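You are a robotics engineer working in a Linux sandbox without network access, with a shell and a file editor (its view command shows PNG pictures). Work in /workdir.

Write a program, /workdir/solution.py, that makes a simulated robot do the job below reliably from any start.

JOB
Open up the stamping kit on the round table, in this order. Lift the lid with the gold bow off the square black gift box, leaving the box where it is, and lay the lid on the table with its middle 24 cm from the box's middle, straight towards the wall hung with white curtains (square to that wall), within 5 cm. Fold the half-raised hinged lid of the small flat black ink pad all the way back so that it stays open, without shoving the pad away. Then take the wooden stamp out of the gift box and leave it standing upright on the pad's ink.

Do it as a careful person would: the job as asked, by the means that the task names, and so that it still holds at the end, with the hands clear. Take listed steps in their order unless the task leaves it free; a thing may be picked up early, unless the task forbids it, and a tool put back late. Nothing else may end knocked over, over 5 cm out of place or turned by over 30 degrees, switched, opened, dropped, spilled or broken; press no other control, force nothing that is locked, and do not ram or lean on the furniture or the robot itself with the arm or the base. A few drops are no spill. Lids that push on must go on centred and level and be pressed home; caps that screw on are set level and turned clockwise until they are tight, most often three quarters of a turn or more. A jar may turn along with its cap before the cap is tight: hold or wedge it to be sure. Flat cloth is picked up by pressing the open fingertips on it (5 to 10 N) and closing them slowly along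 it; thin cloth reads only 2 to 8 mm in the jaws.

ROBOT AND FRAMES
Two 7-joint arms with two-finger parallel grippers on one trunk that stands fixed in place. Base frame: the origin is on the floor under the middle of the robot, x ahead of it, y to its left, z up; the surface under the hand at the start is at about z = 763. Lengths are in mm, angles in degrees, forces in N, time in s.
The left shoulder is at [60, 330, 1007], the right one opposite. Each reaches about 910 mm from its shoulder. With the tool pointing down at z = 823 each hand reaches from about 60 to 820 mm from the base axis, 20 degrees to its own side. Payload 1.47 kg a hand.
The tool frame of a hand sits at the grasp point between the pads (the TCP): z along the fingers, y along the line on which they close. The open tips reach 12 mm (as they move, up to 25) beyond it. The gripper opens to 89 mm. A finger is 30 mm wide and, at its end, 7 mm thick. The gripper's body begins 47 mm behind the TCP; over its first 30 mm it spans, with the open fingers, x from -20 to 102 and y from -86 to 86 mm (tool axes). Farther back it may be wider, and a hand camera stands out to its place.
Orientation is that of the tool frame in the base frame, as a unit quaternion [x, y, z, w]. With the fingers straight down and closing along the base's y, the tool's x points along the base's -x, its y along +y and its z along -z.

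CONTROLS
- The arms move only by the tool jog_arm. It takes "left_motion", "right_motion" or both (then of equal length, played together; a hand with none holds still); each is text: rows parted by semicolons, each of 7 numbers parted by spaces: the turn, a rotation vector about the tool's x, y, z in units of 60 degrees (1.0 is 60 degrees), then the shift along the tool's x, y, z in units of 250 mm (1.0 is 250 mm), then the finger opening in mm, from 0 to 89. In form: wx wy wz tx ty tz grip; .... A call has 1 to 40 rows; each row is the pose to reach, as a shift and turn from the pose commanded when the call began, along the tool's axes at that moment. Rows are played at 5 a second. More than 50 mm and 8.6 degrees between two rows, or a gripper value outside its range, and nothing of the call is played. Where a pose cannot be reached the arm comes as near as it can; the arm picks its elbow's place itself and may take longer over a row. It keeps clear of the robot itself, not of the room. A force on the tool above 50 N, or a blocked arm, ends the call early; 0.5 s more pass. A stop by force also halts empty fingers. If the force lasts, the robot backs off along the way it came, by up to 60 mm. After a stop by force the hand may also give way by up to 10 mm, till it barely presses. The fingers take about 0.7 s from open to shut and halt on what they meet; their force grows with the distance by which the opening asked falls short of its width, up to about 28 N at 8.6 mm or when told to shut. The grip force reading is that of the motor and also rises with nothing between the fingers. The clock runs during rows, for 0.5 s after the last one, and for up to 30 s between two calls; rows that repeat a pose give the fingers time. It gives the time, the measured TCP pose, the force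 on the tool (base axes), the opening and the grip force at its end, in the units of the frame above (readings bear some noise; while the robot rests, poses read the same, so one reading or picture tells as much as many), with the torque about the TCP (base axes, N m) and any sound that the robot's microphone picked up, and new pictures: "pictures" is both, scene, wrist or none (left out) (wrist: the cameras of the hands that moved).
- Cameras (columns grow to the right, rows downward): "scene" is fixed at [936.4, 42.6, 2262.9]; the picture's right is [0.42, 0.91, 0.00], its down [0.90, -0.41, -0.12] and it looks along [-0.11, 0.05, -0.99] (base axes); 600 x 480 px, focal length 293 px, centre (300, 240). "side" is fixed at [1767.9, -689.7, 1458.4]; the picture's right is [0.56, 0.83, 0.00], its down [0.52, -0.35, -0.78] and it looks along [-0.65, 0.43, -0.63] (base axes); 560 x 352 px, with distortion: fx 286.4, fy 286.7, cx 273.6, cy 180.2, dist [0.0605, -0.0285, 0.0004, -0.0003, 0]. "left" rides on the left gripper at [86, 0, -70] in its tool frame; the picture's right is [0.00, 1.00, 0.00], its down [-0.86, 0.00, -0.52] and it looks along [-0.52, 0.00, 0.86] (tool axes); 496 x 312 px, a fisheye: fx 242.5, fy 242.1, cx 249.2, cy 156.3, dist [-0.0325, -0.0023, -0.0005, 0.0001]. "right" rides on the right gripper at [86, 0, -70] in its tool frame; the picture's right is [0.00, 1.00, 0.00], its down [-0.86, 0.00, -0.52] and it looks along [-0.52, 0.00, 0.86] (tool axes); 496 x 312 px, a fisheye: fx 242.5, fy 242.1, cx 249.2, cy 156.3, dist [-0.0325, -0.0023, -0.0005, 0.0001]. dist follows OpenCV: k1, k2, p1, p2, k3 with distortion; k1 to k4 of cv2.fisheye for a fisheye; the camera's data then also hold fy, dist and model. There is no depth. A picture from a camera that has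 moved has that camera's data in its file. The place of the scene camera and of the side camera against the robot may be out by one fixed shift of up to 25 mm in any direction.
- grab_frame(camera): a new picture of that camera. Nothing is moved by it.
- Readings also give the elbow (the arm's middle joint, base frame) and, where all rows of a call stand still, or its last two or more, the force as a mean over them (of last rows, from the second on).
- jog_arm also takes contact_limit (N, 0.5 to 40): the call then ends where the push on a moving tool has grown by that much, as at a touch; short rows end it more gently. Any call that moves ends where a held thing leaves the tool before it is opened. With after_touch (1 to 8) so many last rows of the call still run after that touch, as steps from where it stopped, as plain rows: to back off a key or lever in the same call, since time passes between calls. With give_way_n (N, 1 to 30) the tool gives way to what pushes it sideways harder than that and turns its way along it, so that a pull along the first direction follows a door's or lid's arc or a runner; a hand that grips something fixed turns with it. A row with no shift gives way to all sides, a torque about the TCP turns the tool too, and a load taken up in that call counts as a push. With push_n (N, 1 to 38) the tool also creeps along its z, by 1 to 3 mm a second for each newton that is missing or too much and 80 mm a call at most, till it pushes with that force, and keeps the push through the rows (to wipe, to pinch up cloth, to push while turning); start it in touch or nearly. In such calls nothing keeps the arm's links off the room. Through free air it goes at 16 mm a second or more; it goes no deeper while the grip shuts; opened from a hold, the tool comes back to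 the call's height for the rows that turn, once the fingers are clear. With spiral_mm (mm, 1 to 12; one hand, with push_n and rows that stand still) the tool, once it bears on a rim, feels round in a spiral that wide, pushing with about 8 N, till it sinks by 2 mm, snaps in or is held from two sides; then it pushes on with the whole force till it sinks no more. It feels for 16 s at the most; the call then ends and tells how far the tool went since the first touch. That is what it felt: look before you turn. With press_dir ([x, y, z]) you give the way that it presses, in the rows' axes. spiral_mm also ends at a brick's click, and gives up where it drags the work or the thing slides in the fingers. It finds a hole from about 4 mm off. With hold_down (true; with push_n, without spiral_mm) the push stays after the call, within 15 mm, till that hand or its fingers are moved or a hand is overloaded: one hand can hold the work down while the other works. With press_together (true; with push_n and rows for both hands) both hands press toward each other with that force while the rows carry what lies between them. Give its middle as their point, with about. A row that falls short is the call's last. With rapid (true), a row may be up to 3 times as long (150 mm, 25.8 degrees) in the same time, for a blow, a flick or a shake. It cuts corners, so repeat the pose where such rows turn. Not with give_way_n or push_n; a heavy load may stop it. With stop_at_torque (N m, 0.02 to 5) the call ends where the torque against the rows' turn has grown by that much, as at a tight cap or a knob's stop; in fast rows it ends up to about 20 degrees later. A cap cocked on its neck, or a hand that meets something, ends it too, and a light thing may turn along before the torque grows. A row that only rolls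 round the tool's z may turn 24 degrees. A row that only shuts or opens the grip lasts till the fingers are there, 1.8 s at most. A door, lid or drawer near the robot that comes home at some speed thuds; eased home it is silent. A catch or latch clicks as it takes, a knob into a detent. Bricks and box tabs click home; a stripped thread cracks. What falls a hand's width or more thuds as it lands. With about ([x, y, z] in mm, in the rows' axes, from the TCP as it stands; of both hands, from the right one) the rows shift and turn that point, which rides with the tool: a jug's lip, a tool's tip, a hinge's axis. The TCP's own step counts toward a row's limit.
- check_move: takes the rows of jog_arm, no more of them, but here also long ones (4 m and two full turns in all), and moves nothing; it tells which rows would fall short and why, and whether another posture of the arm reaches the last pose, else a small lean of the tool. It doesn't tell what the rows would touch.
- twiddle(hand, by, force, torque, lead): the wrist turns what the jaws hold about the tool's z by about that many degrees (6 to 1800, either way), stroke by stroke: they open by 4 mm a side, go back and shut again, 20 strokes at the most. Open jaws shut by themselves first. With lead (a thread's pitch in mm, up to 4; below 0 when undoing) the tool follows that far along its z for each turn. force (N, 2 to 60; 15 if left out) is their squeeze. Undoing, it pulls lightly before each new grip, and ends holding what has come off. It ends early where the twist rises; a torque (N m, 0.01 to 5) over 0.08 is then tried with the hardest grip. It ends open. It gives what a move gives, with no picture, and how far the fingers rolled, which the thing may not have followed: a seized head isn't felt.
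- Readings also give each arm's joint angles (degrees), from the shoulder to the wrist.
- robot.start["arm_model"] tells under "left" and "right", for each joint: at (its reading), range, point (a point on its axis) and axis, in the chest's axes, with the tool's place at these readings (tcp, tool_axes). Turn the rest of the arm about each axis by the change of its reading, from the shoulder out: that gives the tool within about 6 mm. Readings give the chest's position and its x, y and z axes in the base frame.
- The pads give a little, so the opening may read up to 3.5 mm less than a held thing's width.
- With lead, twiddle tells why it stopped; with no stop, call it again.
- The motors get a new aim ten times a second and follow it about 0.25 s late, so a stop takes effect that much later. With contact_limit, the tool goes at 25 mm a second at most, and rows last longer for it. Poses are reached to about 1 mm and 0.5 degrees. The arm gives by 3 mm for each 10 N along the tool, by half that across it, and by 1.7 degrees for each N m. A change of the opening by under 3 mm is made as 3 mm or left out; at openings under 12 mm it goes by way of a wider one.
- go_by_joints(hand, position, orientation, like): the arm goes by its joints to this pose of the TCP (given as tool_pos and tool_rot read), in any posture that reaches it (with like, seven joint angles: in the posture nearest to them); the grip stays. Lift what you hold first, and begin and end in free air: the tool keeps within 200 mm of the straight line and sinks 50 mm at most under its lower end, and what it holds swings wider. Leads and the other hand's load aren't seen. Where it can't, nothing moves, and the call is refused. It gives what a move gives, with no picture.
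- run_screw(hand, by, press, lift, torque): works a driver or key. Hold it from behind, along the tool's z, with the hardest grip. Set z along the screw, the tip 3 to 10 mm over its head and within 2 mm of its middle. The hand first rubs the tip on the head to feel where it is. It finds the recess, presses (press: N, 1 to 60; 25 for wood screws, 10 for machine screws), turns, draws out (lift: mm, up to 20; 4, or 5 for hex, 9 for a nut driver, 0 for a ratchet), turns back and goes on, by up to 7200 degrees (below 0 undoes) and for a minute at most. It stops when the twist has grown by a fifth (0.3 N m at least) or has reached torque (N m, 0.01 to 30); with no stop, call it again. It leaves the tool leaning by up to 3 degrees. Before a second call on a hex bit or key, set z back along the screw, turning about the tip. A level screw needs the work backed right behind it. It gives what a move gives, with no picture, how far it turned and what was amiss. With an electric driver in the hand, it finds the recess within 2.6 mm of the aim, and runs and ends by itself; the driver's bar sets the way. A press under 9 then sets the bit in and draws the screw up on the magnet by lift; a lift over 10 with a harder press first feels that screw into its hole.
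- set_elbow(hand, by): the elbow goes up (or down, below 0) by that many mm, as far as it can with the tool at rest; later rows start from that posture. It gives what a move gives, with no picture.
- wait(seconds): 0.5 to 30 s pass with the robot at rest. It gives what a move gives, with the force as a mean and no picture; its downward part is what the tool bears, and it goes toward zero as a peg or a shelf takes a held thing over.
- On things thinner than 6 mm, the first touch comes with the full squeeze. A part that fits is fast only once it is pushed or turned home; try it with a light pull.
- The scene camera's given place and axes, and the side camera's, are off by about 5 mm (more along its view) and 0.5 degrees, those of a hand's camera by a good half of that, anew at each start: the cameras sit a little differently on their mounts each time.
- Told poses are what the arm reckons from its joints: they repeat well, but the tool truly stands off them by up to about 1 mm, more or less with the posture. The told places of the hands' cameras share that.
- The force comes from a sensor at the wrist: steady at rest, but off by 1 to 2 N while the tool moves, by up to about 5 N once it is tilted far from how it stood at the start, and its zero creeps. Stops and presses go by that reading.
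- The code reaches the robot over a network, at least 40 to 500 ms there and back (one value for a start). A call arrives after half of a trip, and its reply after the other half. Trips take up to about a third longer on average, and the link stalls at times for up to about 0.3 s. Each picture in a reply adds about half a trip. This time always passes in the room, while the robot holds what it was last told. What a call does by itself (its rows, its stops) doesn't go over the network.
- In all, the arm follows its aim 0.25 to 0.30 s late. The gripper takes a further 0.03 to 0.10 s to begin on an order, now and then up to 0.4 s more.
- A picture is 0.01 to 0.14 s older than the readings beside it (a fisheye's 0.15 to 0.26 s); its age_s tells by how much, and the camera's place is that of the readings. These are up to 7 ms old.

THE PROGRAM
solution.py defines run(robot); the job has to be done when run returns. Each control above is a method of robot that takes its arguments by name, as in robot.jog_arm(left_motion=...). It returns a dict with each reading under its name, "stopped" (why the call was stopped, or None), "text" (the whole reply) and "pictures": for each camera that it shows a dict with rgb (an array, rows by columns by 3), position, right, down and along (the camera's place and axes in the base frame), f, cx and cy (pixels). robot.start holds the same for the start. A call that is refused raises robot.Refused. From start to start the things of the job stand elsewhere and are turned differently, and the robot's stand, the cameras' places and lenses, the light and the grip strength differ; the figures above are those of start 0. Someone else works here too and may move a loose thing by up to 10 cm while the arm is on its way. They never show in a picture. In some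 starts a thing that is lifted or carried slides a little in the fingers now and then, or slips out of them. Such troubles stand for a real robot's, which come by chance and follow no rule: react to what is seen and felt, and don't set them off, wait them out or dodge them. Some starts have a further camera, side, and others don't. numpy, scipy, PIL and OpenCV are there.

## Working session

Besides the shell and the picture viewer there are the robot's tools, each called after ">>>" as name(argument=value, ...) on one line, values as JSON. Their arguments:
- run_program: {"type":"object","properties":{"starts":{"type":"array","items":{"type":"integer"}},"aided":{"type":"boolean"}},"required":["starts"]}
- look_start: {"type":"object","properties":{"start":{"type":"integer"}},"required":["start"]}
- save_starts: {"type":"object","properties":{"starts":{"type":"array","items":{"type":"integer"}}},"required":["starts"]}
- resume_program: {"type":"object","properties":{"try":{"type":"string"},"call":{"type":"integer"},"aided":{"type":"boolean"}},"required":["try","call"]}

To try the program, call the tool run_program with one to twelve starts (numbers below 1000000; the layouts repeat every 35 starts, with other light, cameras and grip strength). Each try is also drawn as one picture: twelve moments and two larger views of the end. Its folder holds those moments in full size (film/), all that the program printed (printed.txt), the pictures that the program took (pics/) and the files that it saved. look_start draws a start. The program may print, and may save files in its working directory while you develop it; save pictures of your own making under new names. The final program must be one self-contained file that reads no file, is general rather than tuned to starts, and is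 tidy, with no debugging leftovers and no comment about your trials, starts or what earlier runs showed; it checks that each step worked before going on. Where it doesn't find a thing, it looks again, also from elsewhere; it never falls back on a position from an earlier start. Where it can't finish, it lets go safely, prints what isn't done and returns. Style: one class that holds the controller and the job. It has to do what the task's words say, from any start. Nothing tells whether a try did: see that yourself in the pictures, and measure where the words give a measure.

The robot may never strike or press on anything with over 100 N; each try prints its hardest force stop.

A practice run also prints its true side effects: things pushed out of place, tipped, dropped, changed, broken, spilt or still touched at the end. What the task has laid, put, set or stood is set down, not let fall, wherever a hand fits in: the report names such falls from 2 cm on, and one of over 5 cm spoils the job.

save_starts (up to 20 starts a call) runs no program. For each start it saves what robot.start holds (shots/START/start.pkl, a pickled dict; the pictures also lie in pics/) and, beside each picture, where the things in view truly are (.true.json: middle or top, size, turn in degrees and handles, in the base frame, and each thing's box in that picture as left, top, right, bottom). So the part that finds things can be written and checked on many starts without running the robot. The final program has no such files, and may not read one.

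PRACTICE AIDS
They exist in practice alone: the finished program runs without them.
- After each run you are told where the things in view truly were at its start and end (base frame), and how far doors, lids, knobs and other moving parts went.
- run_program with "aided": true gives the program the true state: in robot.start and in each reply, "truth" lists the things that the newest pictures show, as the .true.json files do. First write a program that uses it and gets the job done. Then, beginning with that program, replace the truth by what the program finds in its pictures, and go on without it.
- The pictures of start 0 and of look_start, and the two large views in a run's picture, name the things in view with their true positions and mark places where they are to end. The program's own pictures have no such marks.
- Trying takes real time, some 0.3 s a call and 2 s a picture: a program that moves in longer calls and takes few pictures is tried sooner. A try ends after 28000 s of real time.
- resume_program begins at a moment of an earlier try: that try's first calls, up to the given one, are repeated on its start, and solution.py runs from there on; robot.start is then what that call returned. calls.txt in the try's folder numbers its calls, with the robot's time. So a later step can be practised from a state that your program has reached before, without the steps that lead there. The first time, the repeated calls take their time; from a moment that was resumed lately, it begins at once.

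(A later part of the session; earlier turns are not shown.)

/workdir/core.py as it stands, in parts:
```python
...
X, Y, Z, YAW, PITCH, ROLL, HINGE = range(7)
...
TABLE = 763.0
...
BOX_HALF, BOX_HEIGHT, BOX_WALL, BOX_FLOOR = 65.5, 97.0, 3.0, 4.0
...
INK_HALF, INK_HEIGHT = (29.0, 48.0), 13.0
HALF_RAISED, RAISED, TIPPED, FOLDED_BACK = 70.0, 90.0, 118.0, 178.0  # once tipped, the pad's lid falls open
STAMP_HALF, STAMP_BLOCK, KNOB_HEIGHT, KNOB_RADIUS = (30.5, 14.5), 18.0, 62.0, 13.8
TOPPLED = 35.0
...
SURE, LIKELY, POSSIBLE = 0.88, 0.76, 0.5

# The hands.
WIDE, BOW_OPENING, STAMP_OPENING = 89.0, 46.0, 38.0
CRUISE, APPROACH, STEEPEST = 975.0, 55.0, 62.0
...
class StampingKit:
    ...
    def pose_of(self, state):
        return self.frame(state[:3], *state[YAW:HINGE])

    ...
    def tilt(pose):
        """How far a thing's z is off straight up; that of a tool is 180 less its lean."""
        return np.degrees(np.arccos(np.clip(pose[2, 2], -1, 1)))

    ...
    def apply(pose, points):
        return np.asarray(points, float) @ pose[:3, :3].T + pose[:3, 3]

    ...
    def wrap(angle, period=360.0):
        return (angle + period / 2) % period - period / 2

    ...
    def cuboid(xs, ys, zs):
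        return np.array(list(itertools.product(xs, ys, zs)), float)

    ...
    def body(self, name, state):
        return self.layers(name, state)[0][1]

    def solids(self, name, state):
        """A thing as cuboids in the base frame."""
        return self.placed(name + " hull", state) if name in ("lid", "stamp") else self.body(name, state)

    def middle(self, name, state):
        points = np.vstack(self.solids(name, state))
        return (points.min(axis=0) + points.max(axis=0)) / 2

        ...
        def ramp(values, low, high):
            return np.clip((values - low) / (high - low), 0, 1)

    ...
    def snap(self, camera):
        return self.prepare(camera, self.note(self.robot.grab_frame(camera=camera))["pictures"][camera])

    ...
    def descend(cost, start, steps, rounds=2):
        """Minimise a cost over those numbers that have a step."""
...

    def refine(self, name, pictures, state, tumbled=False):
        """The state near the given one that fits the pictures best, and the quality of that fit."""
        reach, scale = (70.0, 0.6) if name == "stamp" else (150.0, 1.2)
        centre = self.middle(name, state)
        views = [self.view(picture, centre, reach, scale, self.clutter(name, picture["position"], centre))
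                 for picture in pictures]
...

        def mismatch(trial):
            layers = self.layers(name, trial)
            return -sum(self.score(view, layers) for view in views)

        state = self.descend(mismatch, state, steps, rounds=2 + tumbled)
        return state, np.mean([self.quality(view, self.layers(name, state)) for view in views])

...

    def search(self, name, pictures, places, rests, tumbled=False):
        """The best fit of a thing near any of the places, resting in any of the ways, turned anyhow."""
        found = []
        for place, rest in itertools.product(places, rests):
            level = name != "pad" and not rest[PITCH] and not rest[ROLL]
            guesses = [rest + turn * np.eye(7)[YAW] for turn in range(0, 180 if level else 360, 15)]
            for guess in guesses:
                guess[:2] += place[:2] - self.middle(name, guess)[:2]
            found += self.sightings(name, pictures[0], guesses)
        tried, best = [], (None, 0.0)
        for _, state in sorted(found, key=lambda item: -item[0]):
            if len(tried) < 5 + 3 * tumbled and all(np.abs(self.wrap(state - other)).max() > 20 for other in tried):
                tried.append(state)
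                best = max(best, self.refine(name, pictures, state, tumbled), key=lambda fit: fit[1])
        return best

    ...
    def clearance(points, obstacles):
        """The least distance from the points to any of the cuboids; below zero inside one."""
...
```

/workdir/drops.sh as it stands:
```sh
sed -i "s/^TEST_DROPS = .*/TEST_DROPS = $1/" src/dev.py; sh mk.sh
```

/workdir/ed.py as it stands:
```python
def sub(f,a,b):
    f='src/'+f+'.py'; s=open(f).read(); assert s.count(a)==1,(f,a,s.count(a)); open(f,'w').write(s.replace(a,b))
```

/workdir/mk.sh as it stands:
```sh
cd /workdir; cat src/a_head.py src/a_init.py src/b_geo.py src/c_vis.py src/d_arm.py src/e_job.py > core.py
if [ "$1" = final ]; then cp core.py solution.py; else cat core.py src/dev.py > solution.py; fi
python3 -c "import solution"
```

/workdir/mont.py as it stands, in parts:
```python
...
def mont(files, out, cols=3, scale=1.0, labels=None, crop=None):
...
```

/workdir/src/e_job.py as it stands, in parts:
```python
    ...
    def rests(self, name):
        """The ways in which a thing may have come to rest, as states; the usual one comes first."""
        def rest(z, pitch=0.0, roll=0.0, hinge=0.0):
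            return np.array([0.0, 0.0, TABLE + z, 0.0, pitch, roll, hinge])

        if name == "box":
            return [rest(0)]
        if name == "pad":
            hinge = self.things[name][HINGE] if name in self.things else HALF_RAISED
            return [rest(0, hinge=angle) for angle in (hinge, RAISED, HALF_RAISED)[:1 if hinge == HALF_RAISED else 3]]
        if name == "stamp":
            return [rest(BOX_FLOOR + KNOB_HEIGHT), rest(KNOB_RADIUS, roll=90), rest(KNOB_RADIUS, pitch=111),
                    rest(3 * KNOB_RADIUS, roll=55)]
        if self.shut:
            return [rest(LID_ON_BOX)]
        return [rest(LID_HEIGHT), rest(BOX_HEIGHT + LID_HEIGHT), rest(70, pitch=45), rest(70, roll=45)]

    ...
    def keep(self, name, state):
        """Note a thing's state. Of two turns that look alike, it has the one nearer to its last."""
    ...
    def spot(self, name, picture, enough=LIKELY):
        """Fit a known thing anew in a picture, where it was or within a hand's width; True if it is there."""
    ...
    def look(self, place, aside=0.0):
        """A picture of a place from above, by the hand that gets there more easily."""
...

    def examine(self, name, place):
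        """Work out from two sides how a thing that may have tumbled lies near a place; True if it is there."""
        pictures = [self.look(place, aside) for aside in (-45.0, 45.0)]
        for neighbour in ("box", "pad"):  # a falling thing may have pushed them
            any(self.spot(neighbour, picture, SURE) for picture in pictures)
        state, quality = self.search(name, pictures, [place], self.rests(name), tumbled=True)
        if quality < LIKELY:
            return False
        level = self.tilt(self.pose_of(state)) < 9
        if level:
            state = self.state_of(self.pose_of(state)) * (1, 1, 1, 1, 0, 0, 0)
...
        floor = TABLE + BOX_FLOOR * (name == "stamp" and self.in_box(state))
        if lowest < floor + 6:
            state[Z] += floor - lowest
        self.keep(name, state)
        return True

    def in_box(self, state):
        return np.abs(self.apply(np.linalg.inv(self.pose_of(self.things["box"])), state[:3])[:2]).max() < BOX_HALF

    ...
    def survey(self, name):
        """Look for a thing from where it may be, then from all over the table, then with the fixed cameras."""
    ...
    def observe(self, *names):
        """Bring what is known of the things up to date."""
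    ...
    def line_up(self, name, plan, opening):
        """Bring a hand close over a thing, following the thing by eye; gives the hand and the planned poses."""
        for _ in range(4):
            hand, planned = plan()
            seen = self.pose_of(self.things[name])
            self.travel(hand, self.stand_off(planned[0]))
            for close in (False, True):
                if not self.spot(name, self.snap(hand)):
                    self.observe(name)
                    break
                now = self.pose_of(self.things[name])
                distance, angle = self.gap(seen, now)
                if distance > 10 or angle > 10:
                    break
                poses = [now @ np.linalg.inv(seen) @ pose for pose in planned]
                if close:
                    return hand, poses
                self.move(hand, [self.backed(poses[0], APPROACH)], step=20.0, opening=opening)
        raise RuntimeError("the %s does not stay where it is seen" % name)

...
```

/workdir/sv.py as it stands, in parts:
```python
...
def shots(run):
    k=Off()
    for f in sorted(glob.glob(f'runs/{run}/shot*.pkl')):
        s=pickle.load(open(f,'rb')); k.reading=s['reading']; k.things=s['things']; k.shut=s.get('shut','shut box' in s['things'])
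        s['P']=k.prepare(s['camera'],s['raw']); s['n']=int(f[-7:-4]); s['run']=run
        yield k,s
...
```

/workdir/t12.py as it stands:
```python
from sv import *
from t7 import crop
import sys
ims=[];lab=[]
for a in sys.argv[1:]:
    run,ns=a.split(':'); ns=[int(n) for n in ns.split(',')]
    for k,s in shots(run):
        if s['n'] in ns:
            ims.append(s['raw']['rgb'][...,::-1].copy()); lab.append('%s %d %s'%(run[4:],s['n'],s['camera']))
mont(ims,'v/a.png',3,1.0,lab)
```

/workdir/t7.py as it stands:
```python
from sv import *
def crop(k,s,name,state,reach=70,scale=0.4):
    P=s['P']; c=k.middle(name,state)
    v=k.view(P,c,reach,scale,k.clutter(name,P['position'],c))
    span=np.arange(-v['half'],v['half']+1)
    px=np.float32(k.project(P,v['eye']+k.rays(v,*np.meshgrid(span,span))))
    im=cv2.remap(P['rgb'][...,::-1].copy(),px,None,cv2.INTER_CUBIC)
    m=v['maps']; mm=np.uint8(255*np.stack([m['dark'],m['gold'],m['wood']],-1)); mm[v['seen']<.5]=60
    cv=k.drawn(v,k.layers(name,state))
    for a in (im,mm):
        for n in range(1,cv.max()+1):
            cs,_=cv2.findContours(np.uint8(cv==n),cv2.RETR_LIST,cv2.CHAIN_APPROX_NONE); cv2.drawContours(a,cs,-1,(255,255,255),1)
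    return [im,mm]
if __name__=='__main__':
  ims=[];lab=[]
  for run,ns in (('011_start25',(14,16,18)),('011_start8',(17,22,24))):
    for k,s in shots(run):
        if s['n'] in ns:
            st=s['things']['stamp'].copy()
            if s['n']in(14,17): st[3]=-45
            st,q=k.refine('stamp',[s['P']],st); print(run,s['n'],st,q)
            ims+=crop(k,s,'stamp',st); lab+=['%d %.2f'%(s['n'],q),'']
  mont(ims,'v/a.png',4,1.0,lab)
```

```bash
cd /workdir; grep -A22 "#20 EXAMINE" runs/014_start31/log.txt | cut -c1-170; grep -A32 "#20 EXAMINE" runs/014_start34/log.txt | cut -c1-170 | grep -v "spot box\|spot pad"; python3 t12.py 014_start31:23,24,25,26,27,28,29,30 014_start34:22,28,29,30
```

```text
[149s] #20 EXAMINE stamp True [ 652.2 -109.   776.7  338.1   -6.2  107.7    0. ] truth [659.0, -87.0, 781.0] 156.0 102 
[156s] #21 spot box 0.76 True [520.9 169.4 763.    1.2   0.    0.    0. ] q0.98 truth [519.0, 170.0, 811.0] -90.0 0 
[156s] stance left [640.6 -54.6 803.3] z [ 4.  2. -9.] x [ 9. -4.  3.] 1.0s
[161s] #22 spot stamp 0.76 True [ 652.1 -107.9  776.7  336.7   -6.2  107.7    0. ] q0.96 truth [659.0, -87.0, 781.0] 156.0 102 
[164s] #23 spot stamp 0.76 True [ 652.5 -109.1  776.7  337.8   -6.2  107.7    0. ] q0.98 truth [659.0, -87.0, 781.0] 156.0 102 
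[174s] grip left 19.6
[181s] #24 spot pad 0.88 True [ 728.5 -132.   763.    58.1    0.     0.   178. ] q0.95 truth [729.0, -132.0, 771.0] -33.0 0 178.0
[181s] set down to [568.  -21.1 803.3] z [ 3. -3. -9.] force [-0.1, -0.1, -0.4]
[187s] touch [(805.8, 19.1, [0.1, 0.0, 0.6])]
[198s] #25 spot stamp 0.88 True [527.6 -56.3 776.7 -88.9  -6.2 107.7   0. ] q0.96 truth [549.0, -55.0, 777.0] 92.0 92 
[198s] #25 spot pad 0.88 True [ 728.1 -131.7  763.    57.5    0.     0.   178. ] q0.96 truth [729.0, -132.0, 771.0] -33.0 0 178.0
[198s] DO stand_stamp 3
[200s] #26 spot stamp 0.88 True [527.7 -56.4 776.7 -88.   -6.2 107.7   0. ] q0.96 truth [549.0, -55.0, 777.0] 92.0 92 
[200s] #26 spot box 0.88 False [520.9 169.4 763.    1.2   0.    0.    0. ] q0.30 truth [519.0, 170.0, 811.0] -90.0 0 
[204s] #27 spot box 0.76 True [519.8 169.6 763.   -0.    0.    0.    0. ] q0.98 truth [519.0, 170.0, 811.0] -90.0 0 
[204s] stance right [521.3 -56.9 791.2] z [ 8.  1. -6.] x [6. 0. 8.] 0.5s
[211s] #28 spot stamp 0.76 True [523.1 -56.8 776.7 -88.3  -6.2 107.7   0. ] q0.85 truth [549.0, -55.0, 777.0] 92.0 92 
[215s] #29 spot stamp 0.76 False [523.1 -56.8 776.7 -88.3  -6.2 107.7   0. ] q0.00 truth [466.0, -23.0, 777.0] 95.0 92 
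[223s] #30 spot stamp 0.88 True [444.4 -26.4 776.7 273.2  -6.2 107.7   0. ] q0.96 truth [466.0, -23.0, 777.0] 95.0 92 
[223s] stance right [437.9 -27.  791.2] z [ 8.  1. -6.] x [6. 1. 8.] 0.4s
[226s] #31 spot stamp 0.76 True [440.9 -26.3 776.7 274.6  -6.2 107.7   0. ] q0.84 truth [466.0, -23.0, 777.0] 95.0 92 
[230s] #32 spot stamp 0.76 True [440.2 -25.5 776.7 273.6  -6.2 107.7   0. ] q0.83 truth [466.0, -23.0, 777.0] 95.0 92 
[240s] grip right 27.1
[113s] #20 EXAMINE stamp True [543.7 168.2 780.6  90.  112.8   1.7   0. ] truth [541.0, 147.0, 789.0] 87.0 110 
[117s] stance left [542.  132.3 844.4] z [  0.  -2. -10.] x [10. -0.  0.] 1.1s
[120s] #22 spot stamp 0.76 True [543.7 168.2 780.6  92.1 112.8   1.7   0. ] q0.95 truth [541.0, 147.0, 789.0] 87.0 110 
[122s] #23 spot stamp 0.76 True [544.7 167.9 780.6  92.  112.8   1.7   0. ] q0.95 truth [541.0, 147.0, 789.0] 87.0 110 
[130s] grip left 20.3
[132s] stopped: stopped in row 7 (left hand): the held thing left the tool; the comman [([544.6, 130.8, 885.2], 0.0)]
[132s] TROUBLE the stamp slipped out of the fingers
[132s] DO stand_stamp 3
[132s] SURVEY stamp
[142s] #26 EXAMINE stamp True [544.  170.7 780.6  87.5 112.2   1.3   0. ] truth [541.0, 149.0, 789.0] 85.0 110 
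[146s] stance left [541.1 134.3 844. ] z [ -0.  -1. -10.] x [10. -1.  0.] 1.1s
[149s] #28 spot stamp 0.76 True [543.1 170.7 780.6  90.1 112.2   1.3   0. ] q0.93 truth [541.0, 149.0, 789.0] 85.0 110 
[151s] #29 spot stamp 0.76 True [545.  170.9 780.6  89.  112.2   1.3   0. ] q0.97 truth [541.0, 149.0, 789.0] 85.0 110 
[159s] grip left 20.3
[171s] set down to [557.  -97.7 840. ] z [  1.   0. -10.] force [0.6, 0.6, -0.7]
[177s] touch [(841.4, 19.9, [0.7, 0.4, 0.2])]
[189s] #31 spot stamp 0.88 True [ 517.9 -101.5  776.6    3.2   67.8 -178.7    0. ] q0.94 truth [539.0, -101.0, 785.0] -180.0 110 
[189s] DO stand_stamp 4
[190s] #32 spot stamp 0.88 True [ 517.9 -100.7  776.6    3.    67.8 -178.7    0. ] q0.93 truth [539.0, -101.0, 785.0] -180.0 110 
[197s] stance right [ 510.7 -100.9  790.2] z [ 8.  0. -6.] x [6. 0. 8.] 0.3s
[206s] #34 spot stamp 0.76 True [ 518.9 -101.   776.6    2.5   67.8 -178.7    0. ] q0.93 truth [539.0, -101.0, 785.0] -180.0 110 
[209s] #35 spot stamp 0.76 True [ 517.4 -101.   776.6    1.4   67.8 -178.7    0. ] q0.94 truth [539.0, -101.0, 785.0] -180.0 110 
[213s] touch [(789.5, 37.6, [-0.3, -0.5, 0.5])]
[217s] grip right 27.2
```

View /workdir/v/a.png

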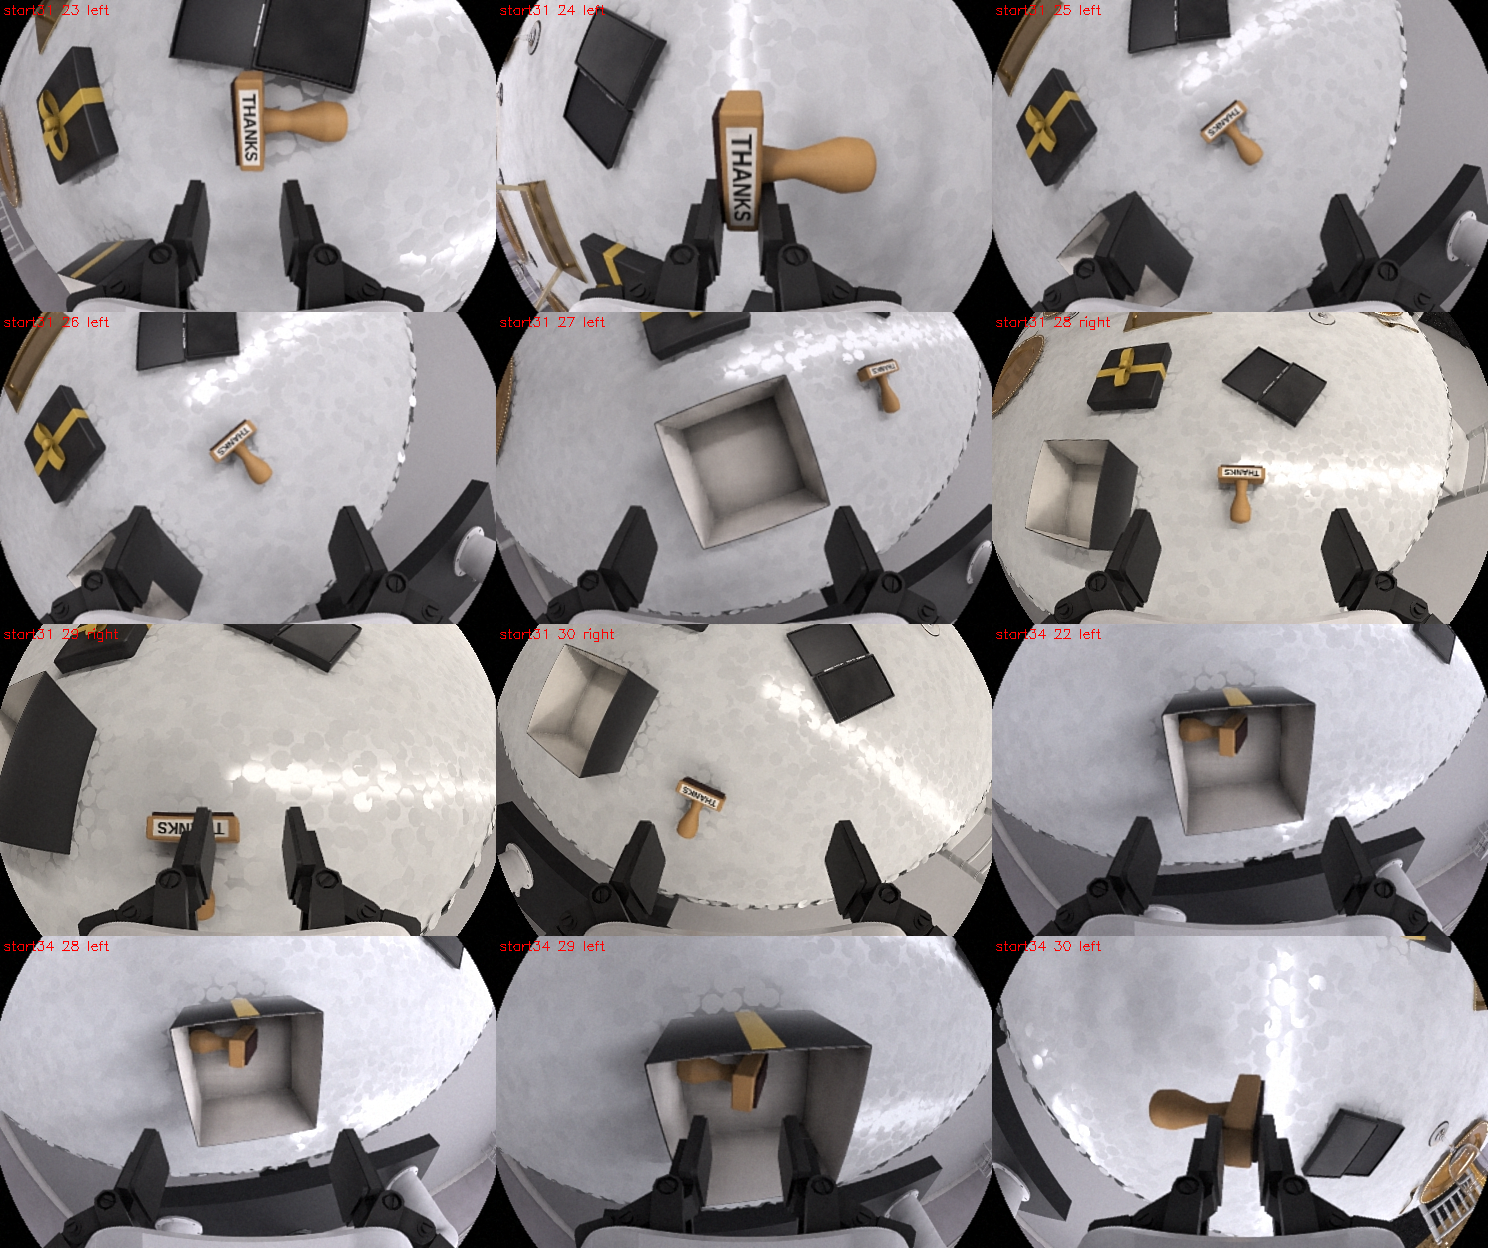

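```bash
cd /workdir; cat > e10.py <<'E'
from ed import sub
sub('a_head','(30.5, 14.5), 18.0,','(30.5, 14.5), 21.0,')
sub('c_vis','''    def refine(self, name, pictures, state, tumbled=False):
        """The state near the given one that fits the pictures best, and the quality of that fit."""''','''    def refine(self, name, pictures, state, freedom=SLID):
        """The state near the given one that fits the pictures best, and the quality of that fit."""''')
sub('c_vis','''        steps = [4, 4, 6 * tumbled, 4, 8 * tumbled, 8 * tumbled, 0]
''','')
sub('c_vis','''self.descend(mismatch, state, steps, rounds=2 + tumbled)''','''self.descend(mismatch, state, freedom, rounds=2 + (freedom == TUMBLED))''')
sub('c_vis','rests, tumbled=False):','rests, freedom=SLID):')
sub('c_vis','''            if len(tried) < 5 + 3 * tumbled and all(np.abs(self.wrap(state - other)).max() > 20 for other in tried):
''','''            if len(tried) < 4 + len(rests) and all(np.abs(self.wrap(state - other)).max() > 20 for other in tried):
''')
sub('c_vis','state, tumbled), key','state, freedom), key')
sub('a_head','''
# The hands.''','''
# The first steps by which a fit may change a state.
SLID, DROPPED, TUMBLED = (4, 4, 0, 4, 0, 0, 0), (4, 4, 6, 4, 0, 0, 0), (4, 4, 6, 4, 8, 8, 0)

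# The hands.''')
s=open('src/e_job.py').read()
a=s.index('    def examine(self'); b=s.index('    def in_box(')
s=s[:a]+'''    def examine(self, name, place):
        """Work out from two sides how a thing that may have tumbled lies near a place; True if it is there."""
        pictures = [self.look(place, aside) for aside in (-55.0, 55.0)]
        for neighbour in ("box", "pad"):  # a falling thing may have pushed them
            any(self.spot(neighbour, picture, SURE) for picture in pictures)
        flat, askew = (self.search(name, pictures, [place], self.rests(name), free) for free in (DROPPED, TUMBLED))
        state, quality = askew if askew[1] > flat[1] + 0.03 else flat
        if quality < LIKELY:
            return False
        level = not state[PITCH] and not state[ROLL]
        lowest = np.vstack(self.solids(name, state) if level else self.body(name, state))[:, 2].min()
        floor = TABLE + BOX_FLOOR * (name == "stamp" and self.in_box(state))
        if lowest < floor + 6:
            state[Z] += floor - lowest
        self.keep(name, state)
        return True

'''+s[b:]
open('src/e_job.py','w').write(s)
sub('e_job','''                if not self.spot(name, self.snap(hand)):
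                    self.observe(name)
                    break
''','''                if not self.spot(name, self.snap(hand)):
                    self.survey(name)
                    break
''')
sub('e_job','roll=90)','roll=91)')
E
python3 e10.py; sh mk.sh; cat > t13.py <<'E'
from sv import *
from t7 import crop
import time,re,os
ims=[];lab=[]
name=sys.argv[1]; tn={'stamp':'rubber stamp','lid':'box lid'}[name]
cases=[]
for r in sys.argv[2:]:
    for d in sorted(glob.glob('runs/'+r+'*')):
        last=None
        for l in open(d+'/log.txt'):
            m=re.search(r'#(\d+) EXAMINE '+name+'.*truth (.*)',l)
            if m and m.group(2)!=last: cases.append((d[5:],int(m.group(1)))); last=m.group(2)
for run,n in cases:
    S=[]
    for k,s in shots(run):
        if s['n'] in (n-1,n): S.append(s)
        if s['n']==n: break
    T=[s['truth'][tn] for s in S if tn in s['truth']]
    if not T: continue
    T=T[0]; P=[s['P'] for s in S]; it=iter(P); k.look=lambda *a: next(it)
    fits=[]; srch=k.search
    def search(nm,*a):
        r=srch(nm,*a)
        if nm==name: fits.append('%.2f/%.0f/z%.0f'%(r[1],k.tilt(k.pose_of(r[0])),r[0][2]) if r[1] else '-')
        return r
    k.search=search; t0=time.time()
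    ok=k.examine(name,np.array(T['centre'])+8)
    if not ok: print(run,n,'FAIL',fits); continue
    st=k.things[name]; pose=k.pose_of(st)
    print(run,n,fits,'err',k.apply(pose,(0,0,-24 if name=='stamp' else -2))-T['centre'],'tilt %.0f'%k.tilt(pose),T['tilt'],'%.0fs'%(time.time()-t0))
    for s in S: ims+=crop(k,s,name,st,*((60,.5) if name=='stamp' else (140,1.16)))[:1]; lab+=['%s %d'%(run[9:],s['n'])]
mont(ims,'v/a.png',6,1.0,lab)
E
python3 t7.py; python3 t13.py stamp 013 014
```

```text
011_start25 14 [521.  119.1 829.  -44.7   0.    0.    0. ] 0.9505782
011_start25 16 [519.4 119.7 829.  -44.4   0.    0.    0. ] 0.96309763
011_start25 18 [452.9 -88.7 838.   35.4  -0.    0.    0. ] 0.9456351
011_start8 17 [519.9 119.4 829.  -43.6   0.    0.    0. ] 0.9433411
011_start8 22 [519.1 121.6 826.  -40.6  -0.    0.    0. ] 0.9690147
011_start8 24 [664.2 -31.5 838.   21.8   0.    0.    0. ] 0.94736016
013_start26 20 ['0.98/0/z915', '0.98/2/z913'] err [ 1.6  0.8 -7.4] tilt 0 0 4s
013_start28 20 ['0.90/0/z817', '0.90/1/z816'] err [-0.   1.3  0. ] tilt 0 0 4s
013_start30 19 ['0.79/0/z823', '0.96/28/z817'] err [-0.2  0.9 -0.7] tilt 28 22 3s
013_start31 25 ['0.91/91/z777', '0.94/114/z773'] err [-0.4  1.2  0.3] tilt 91 92 3s
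013_start32 24 ['0.92/111/z767', '0.94/108/z767'] err [ 0.8 -2.7  0.4] tilt 111 110 3s
014_start31 20 ['0.89/91/z778', '0.94/109/z773'] err [ 0.5 -0.4  3.6] tilt 109 102 3s
014_start32 19 ['0.93/111/z771', '0.95/108/z771'] err [ 1.4 -2.5  0.4] tilt 111 110 3s
014_start34 20 ['0.93/111/z778', '0.93/110/z777'] err [ 1.9 -1.8  0.4] tilt 111 110 3s
014_start34 26 ['0.93/111/z779', '0.93/109/z779'] err [ 1.5 -1.4  0.4] tilt 111 110 3s
014_start35 19 ['0.87/91/z776', '0.91/116/z774'] err [ 2.8 -2.7  8.5] tilt 116 95 3s
014_start36 20 ['0.89/111/z768', '0.90/109/z768'] err [0.7 0.9 0.4] tilt 111 110 3s
014_start37 20 ['0.94/0/z812', '0.94/2/z811'] err [-0.1 -0.5  0. ] tilt 0 0 3s
014_start38 19 ['0.90/91/z775', '0.92/100/z773'] err [ 2.6 -0.8  0.3] tilt 91 92 3s
014_start39 19 ['0.95/0/z835', '0.95/1/z835'] err [-1.4  0.1 -4.3] tilt 0 0 4s
```

```bash
cd /workdir; cat > e11.py <<'E'
from ed import sub
sub('c_vis','ramp(warmth, 0.22, 0.40)','ramp(warmth, 0.16, 0.34)')
sub('c_vis','''"wood": wood, "print": (1 + wood) / 2,
                "cream"''','''"wood": wood,
                "label": (1 + wood) / 2, "rubber": (1 - wood) / 2, "cream"''')
sub('c_vis','''        Nothing speaks against print: the stamp's label and rubber hide its wood.
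''','''        The stamp's label and rubber only hide its wood, so no colour is proof of them.
''')
sub('c_vis','(colour != "print")','(colour not in ("label", "rubber"))')
sub('b_geo','''("print", ["stamp faces"])''','''("label", ["label"]), ("rubber", ["rubber"])''')
sub('b_geo','''            "stamp faces": [label, label * (-1, -1, 1), self.cuboid((long, -long), (-short, short), (3 - KNOB_HEIGHT,))],
''','''            "label": [label, label * (-1, -1, 1)],
            "rubber": [self.cuboid((long - 2, 2 - long), (2 - short, short - 2), (1 - KNOB_HEIGHT,))],
''')
sub('b_geo','''(3 - KNOB_HEIGHT, STAMP_BLOCK - KNOB_HEIGHT))
        return''','''(4.5 - KNOB_HEIGHT, STAMP_BLOCK - 1.5 - KNOB_HEIGHT))
        return''')
E
python3 e11.py; sh mk.sh; python3 t7.py; python3 t13.py stamp 013 014
```

```text
011_start25 14 [520.6 119.2 829.  -44.4   0.    0.    0. ] 0.9829927
011_start25 16 [519.4 119.7 829.  -44.3   0.    0.    0. ] 0.99015534
011_start25 18 [452.7 -88.8 838.   35.8  -0.    0.    0. ] 0.9333187
011_start8 17 [520.  119.4 829.  -43.7   0.    0.    0. ] 0.9781242
011_start8 22 [519.3 121.3 826.  -42.3  -0.    0.    0. ] 0.97770524
011_start8 24 [664.3 -31.6 838.   21.9   0.    0.    0. ] 0.94781643
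013_start26 20 ['0.99/0/z916', '0.99/2/z915'] err [ 1.9  0.7 -5.9] tilt 0 0 5s
013_start28 20 ['0.96/0/z822', '0.97/2/z822'] err [0.6 1.1 0. ] tilt 0 0 4s
013_start30 19 ['0.80/0/z825', '0.97/28/z822'] err [ 0.4 -0.1 -1.5] tilt 28 22 4s
013_start31 25 ['0.94/91/z773', '0.95/93/z773'] err [-0.1  0.4  0.3] tilt 91 92 4s
013_start32 24 ['0.93/111/z768', '0.96/106/z769'] err [-0.1 -3.8  0.4] tilt 111 110 4s
014_start31 20 ['0.85/91/z779', '0.94/99/z776'] err [ 1.4 -0.1 -0.4] tilt 99 102 4s
014_start32 19 ['0.95/111/z772', '0.94/104/z771'] err [ 1.  -2.9  0.4] tilt 111 110 4s
014_start34 20 ['0.94/111/z779', '0.94/108/z780'] err [ 2.1 -2.   0.4] tilt 111 110 4s
014_start34 26 ['0.94/111/z780', '0.93/107/z780'] err [ 1.4 -1.8  0.4] tilt 111 110 4s
014_start35 19 ['0.88/91/z777', '0.91/96/z776'] err [ 1.3 -3.  -1.7] tilt 91 95 3s
014_start36 20 ['0.94/111/z773', '0.94/108/z772'] err [1.  1.  0.4] tilt 111 110 3s
014_start37 20 ['0.98/0/z817', '0.98/1/z817'] err [ 0.3 -0.6  0. ] tilt 0 0 4s
014_start38 19 ['0.93/91/z774', '0.93/91/z774'] err [ 2.3 -1.3  0.3] tilt 91 92 3s
014_start39 19 ['0.96/0/z838', '0.97/2/z838'] err [-1.2 -0.1 -0.7] tilt 0 0 5s
```

```bash
cd /workdir; cat > e12.py <<'E'
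from ed import sub
sub('e_job','''        floor = TABLE + BOX_FLOOR * (name == "stamp" and self.in_box(state))
        if lowest < floor + 6:
''','''        floor = TABLE
        if name == "stamp" and self.in_box(state):
            floor += BOX_FLOOR
        elif self.clearance(np.r_[self.middle(name, state)[:2], TABLE + 6][None], self.body("pad", self.things["pad"])) < 0:
            floor += INK_HEIGHT - 1
        if lowest < floor + 6:
''')
sub('e_job','pose)[0] > 6\n            self.jog','pose)[0] > 12\n            self.jog')
E
python3 e12.py; sh drops.sh '[("lid", (0.0, 0.7))]'
```

```text
(no output)
```

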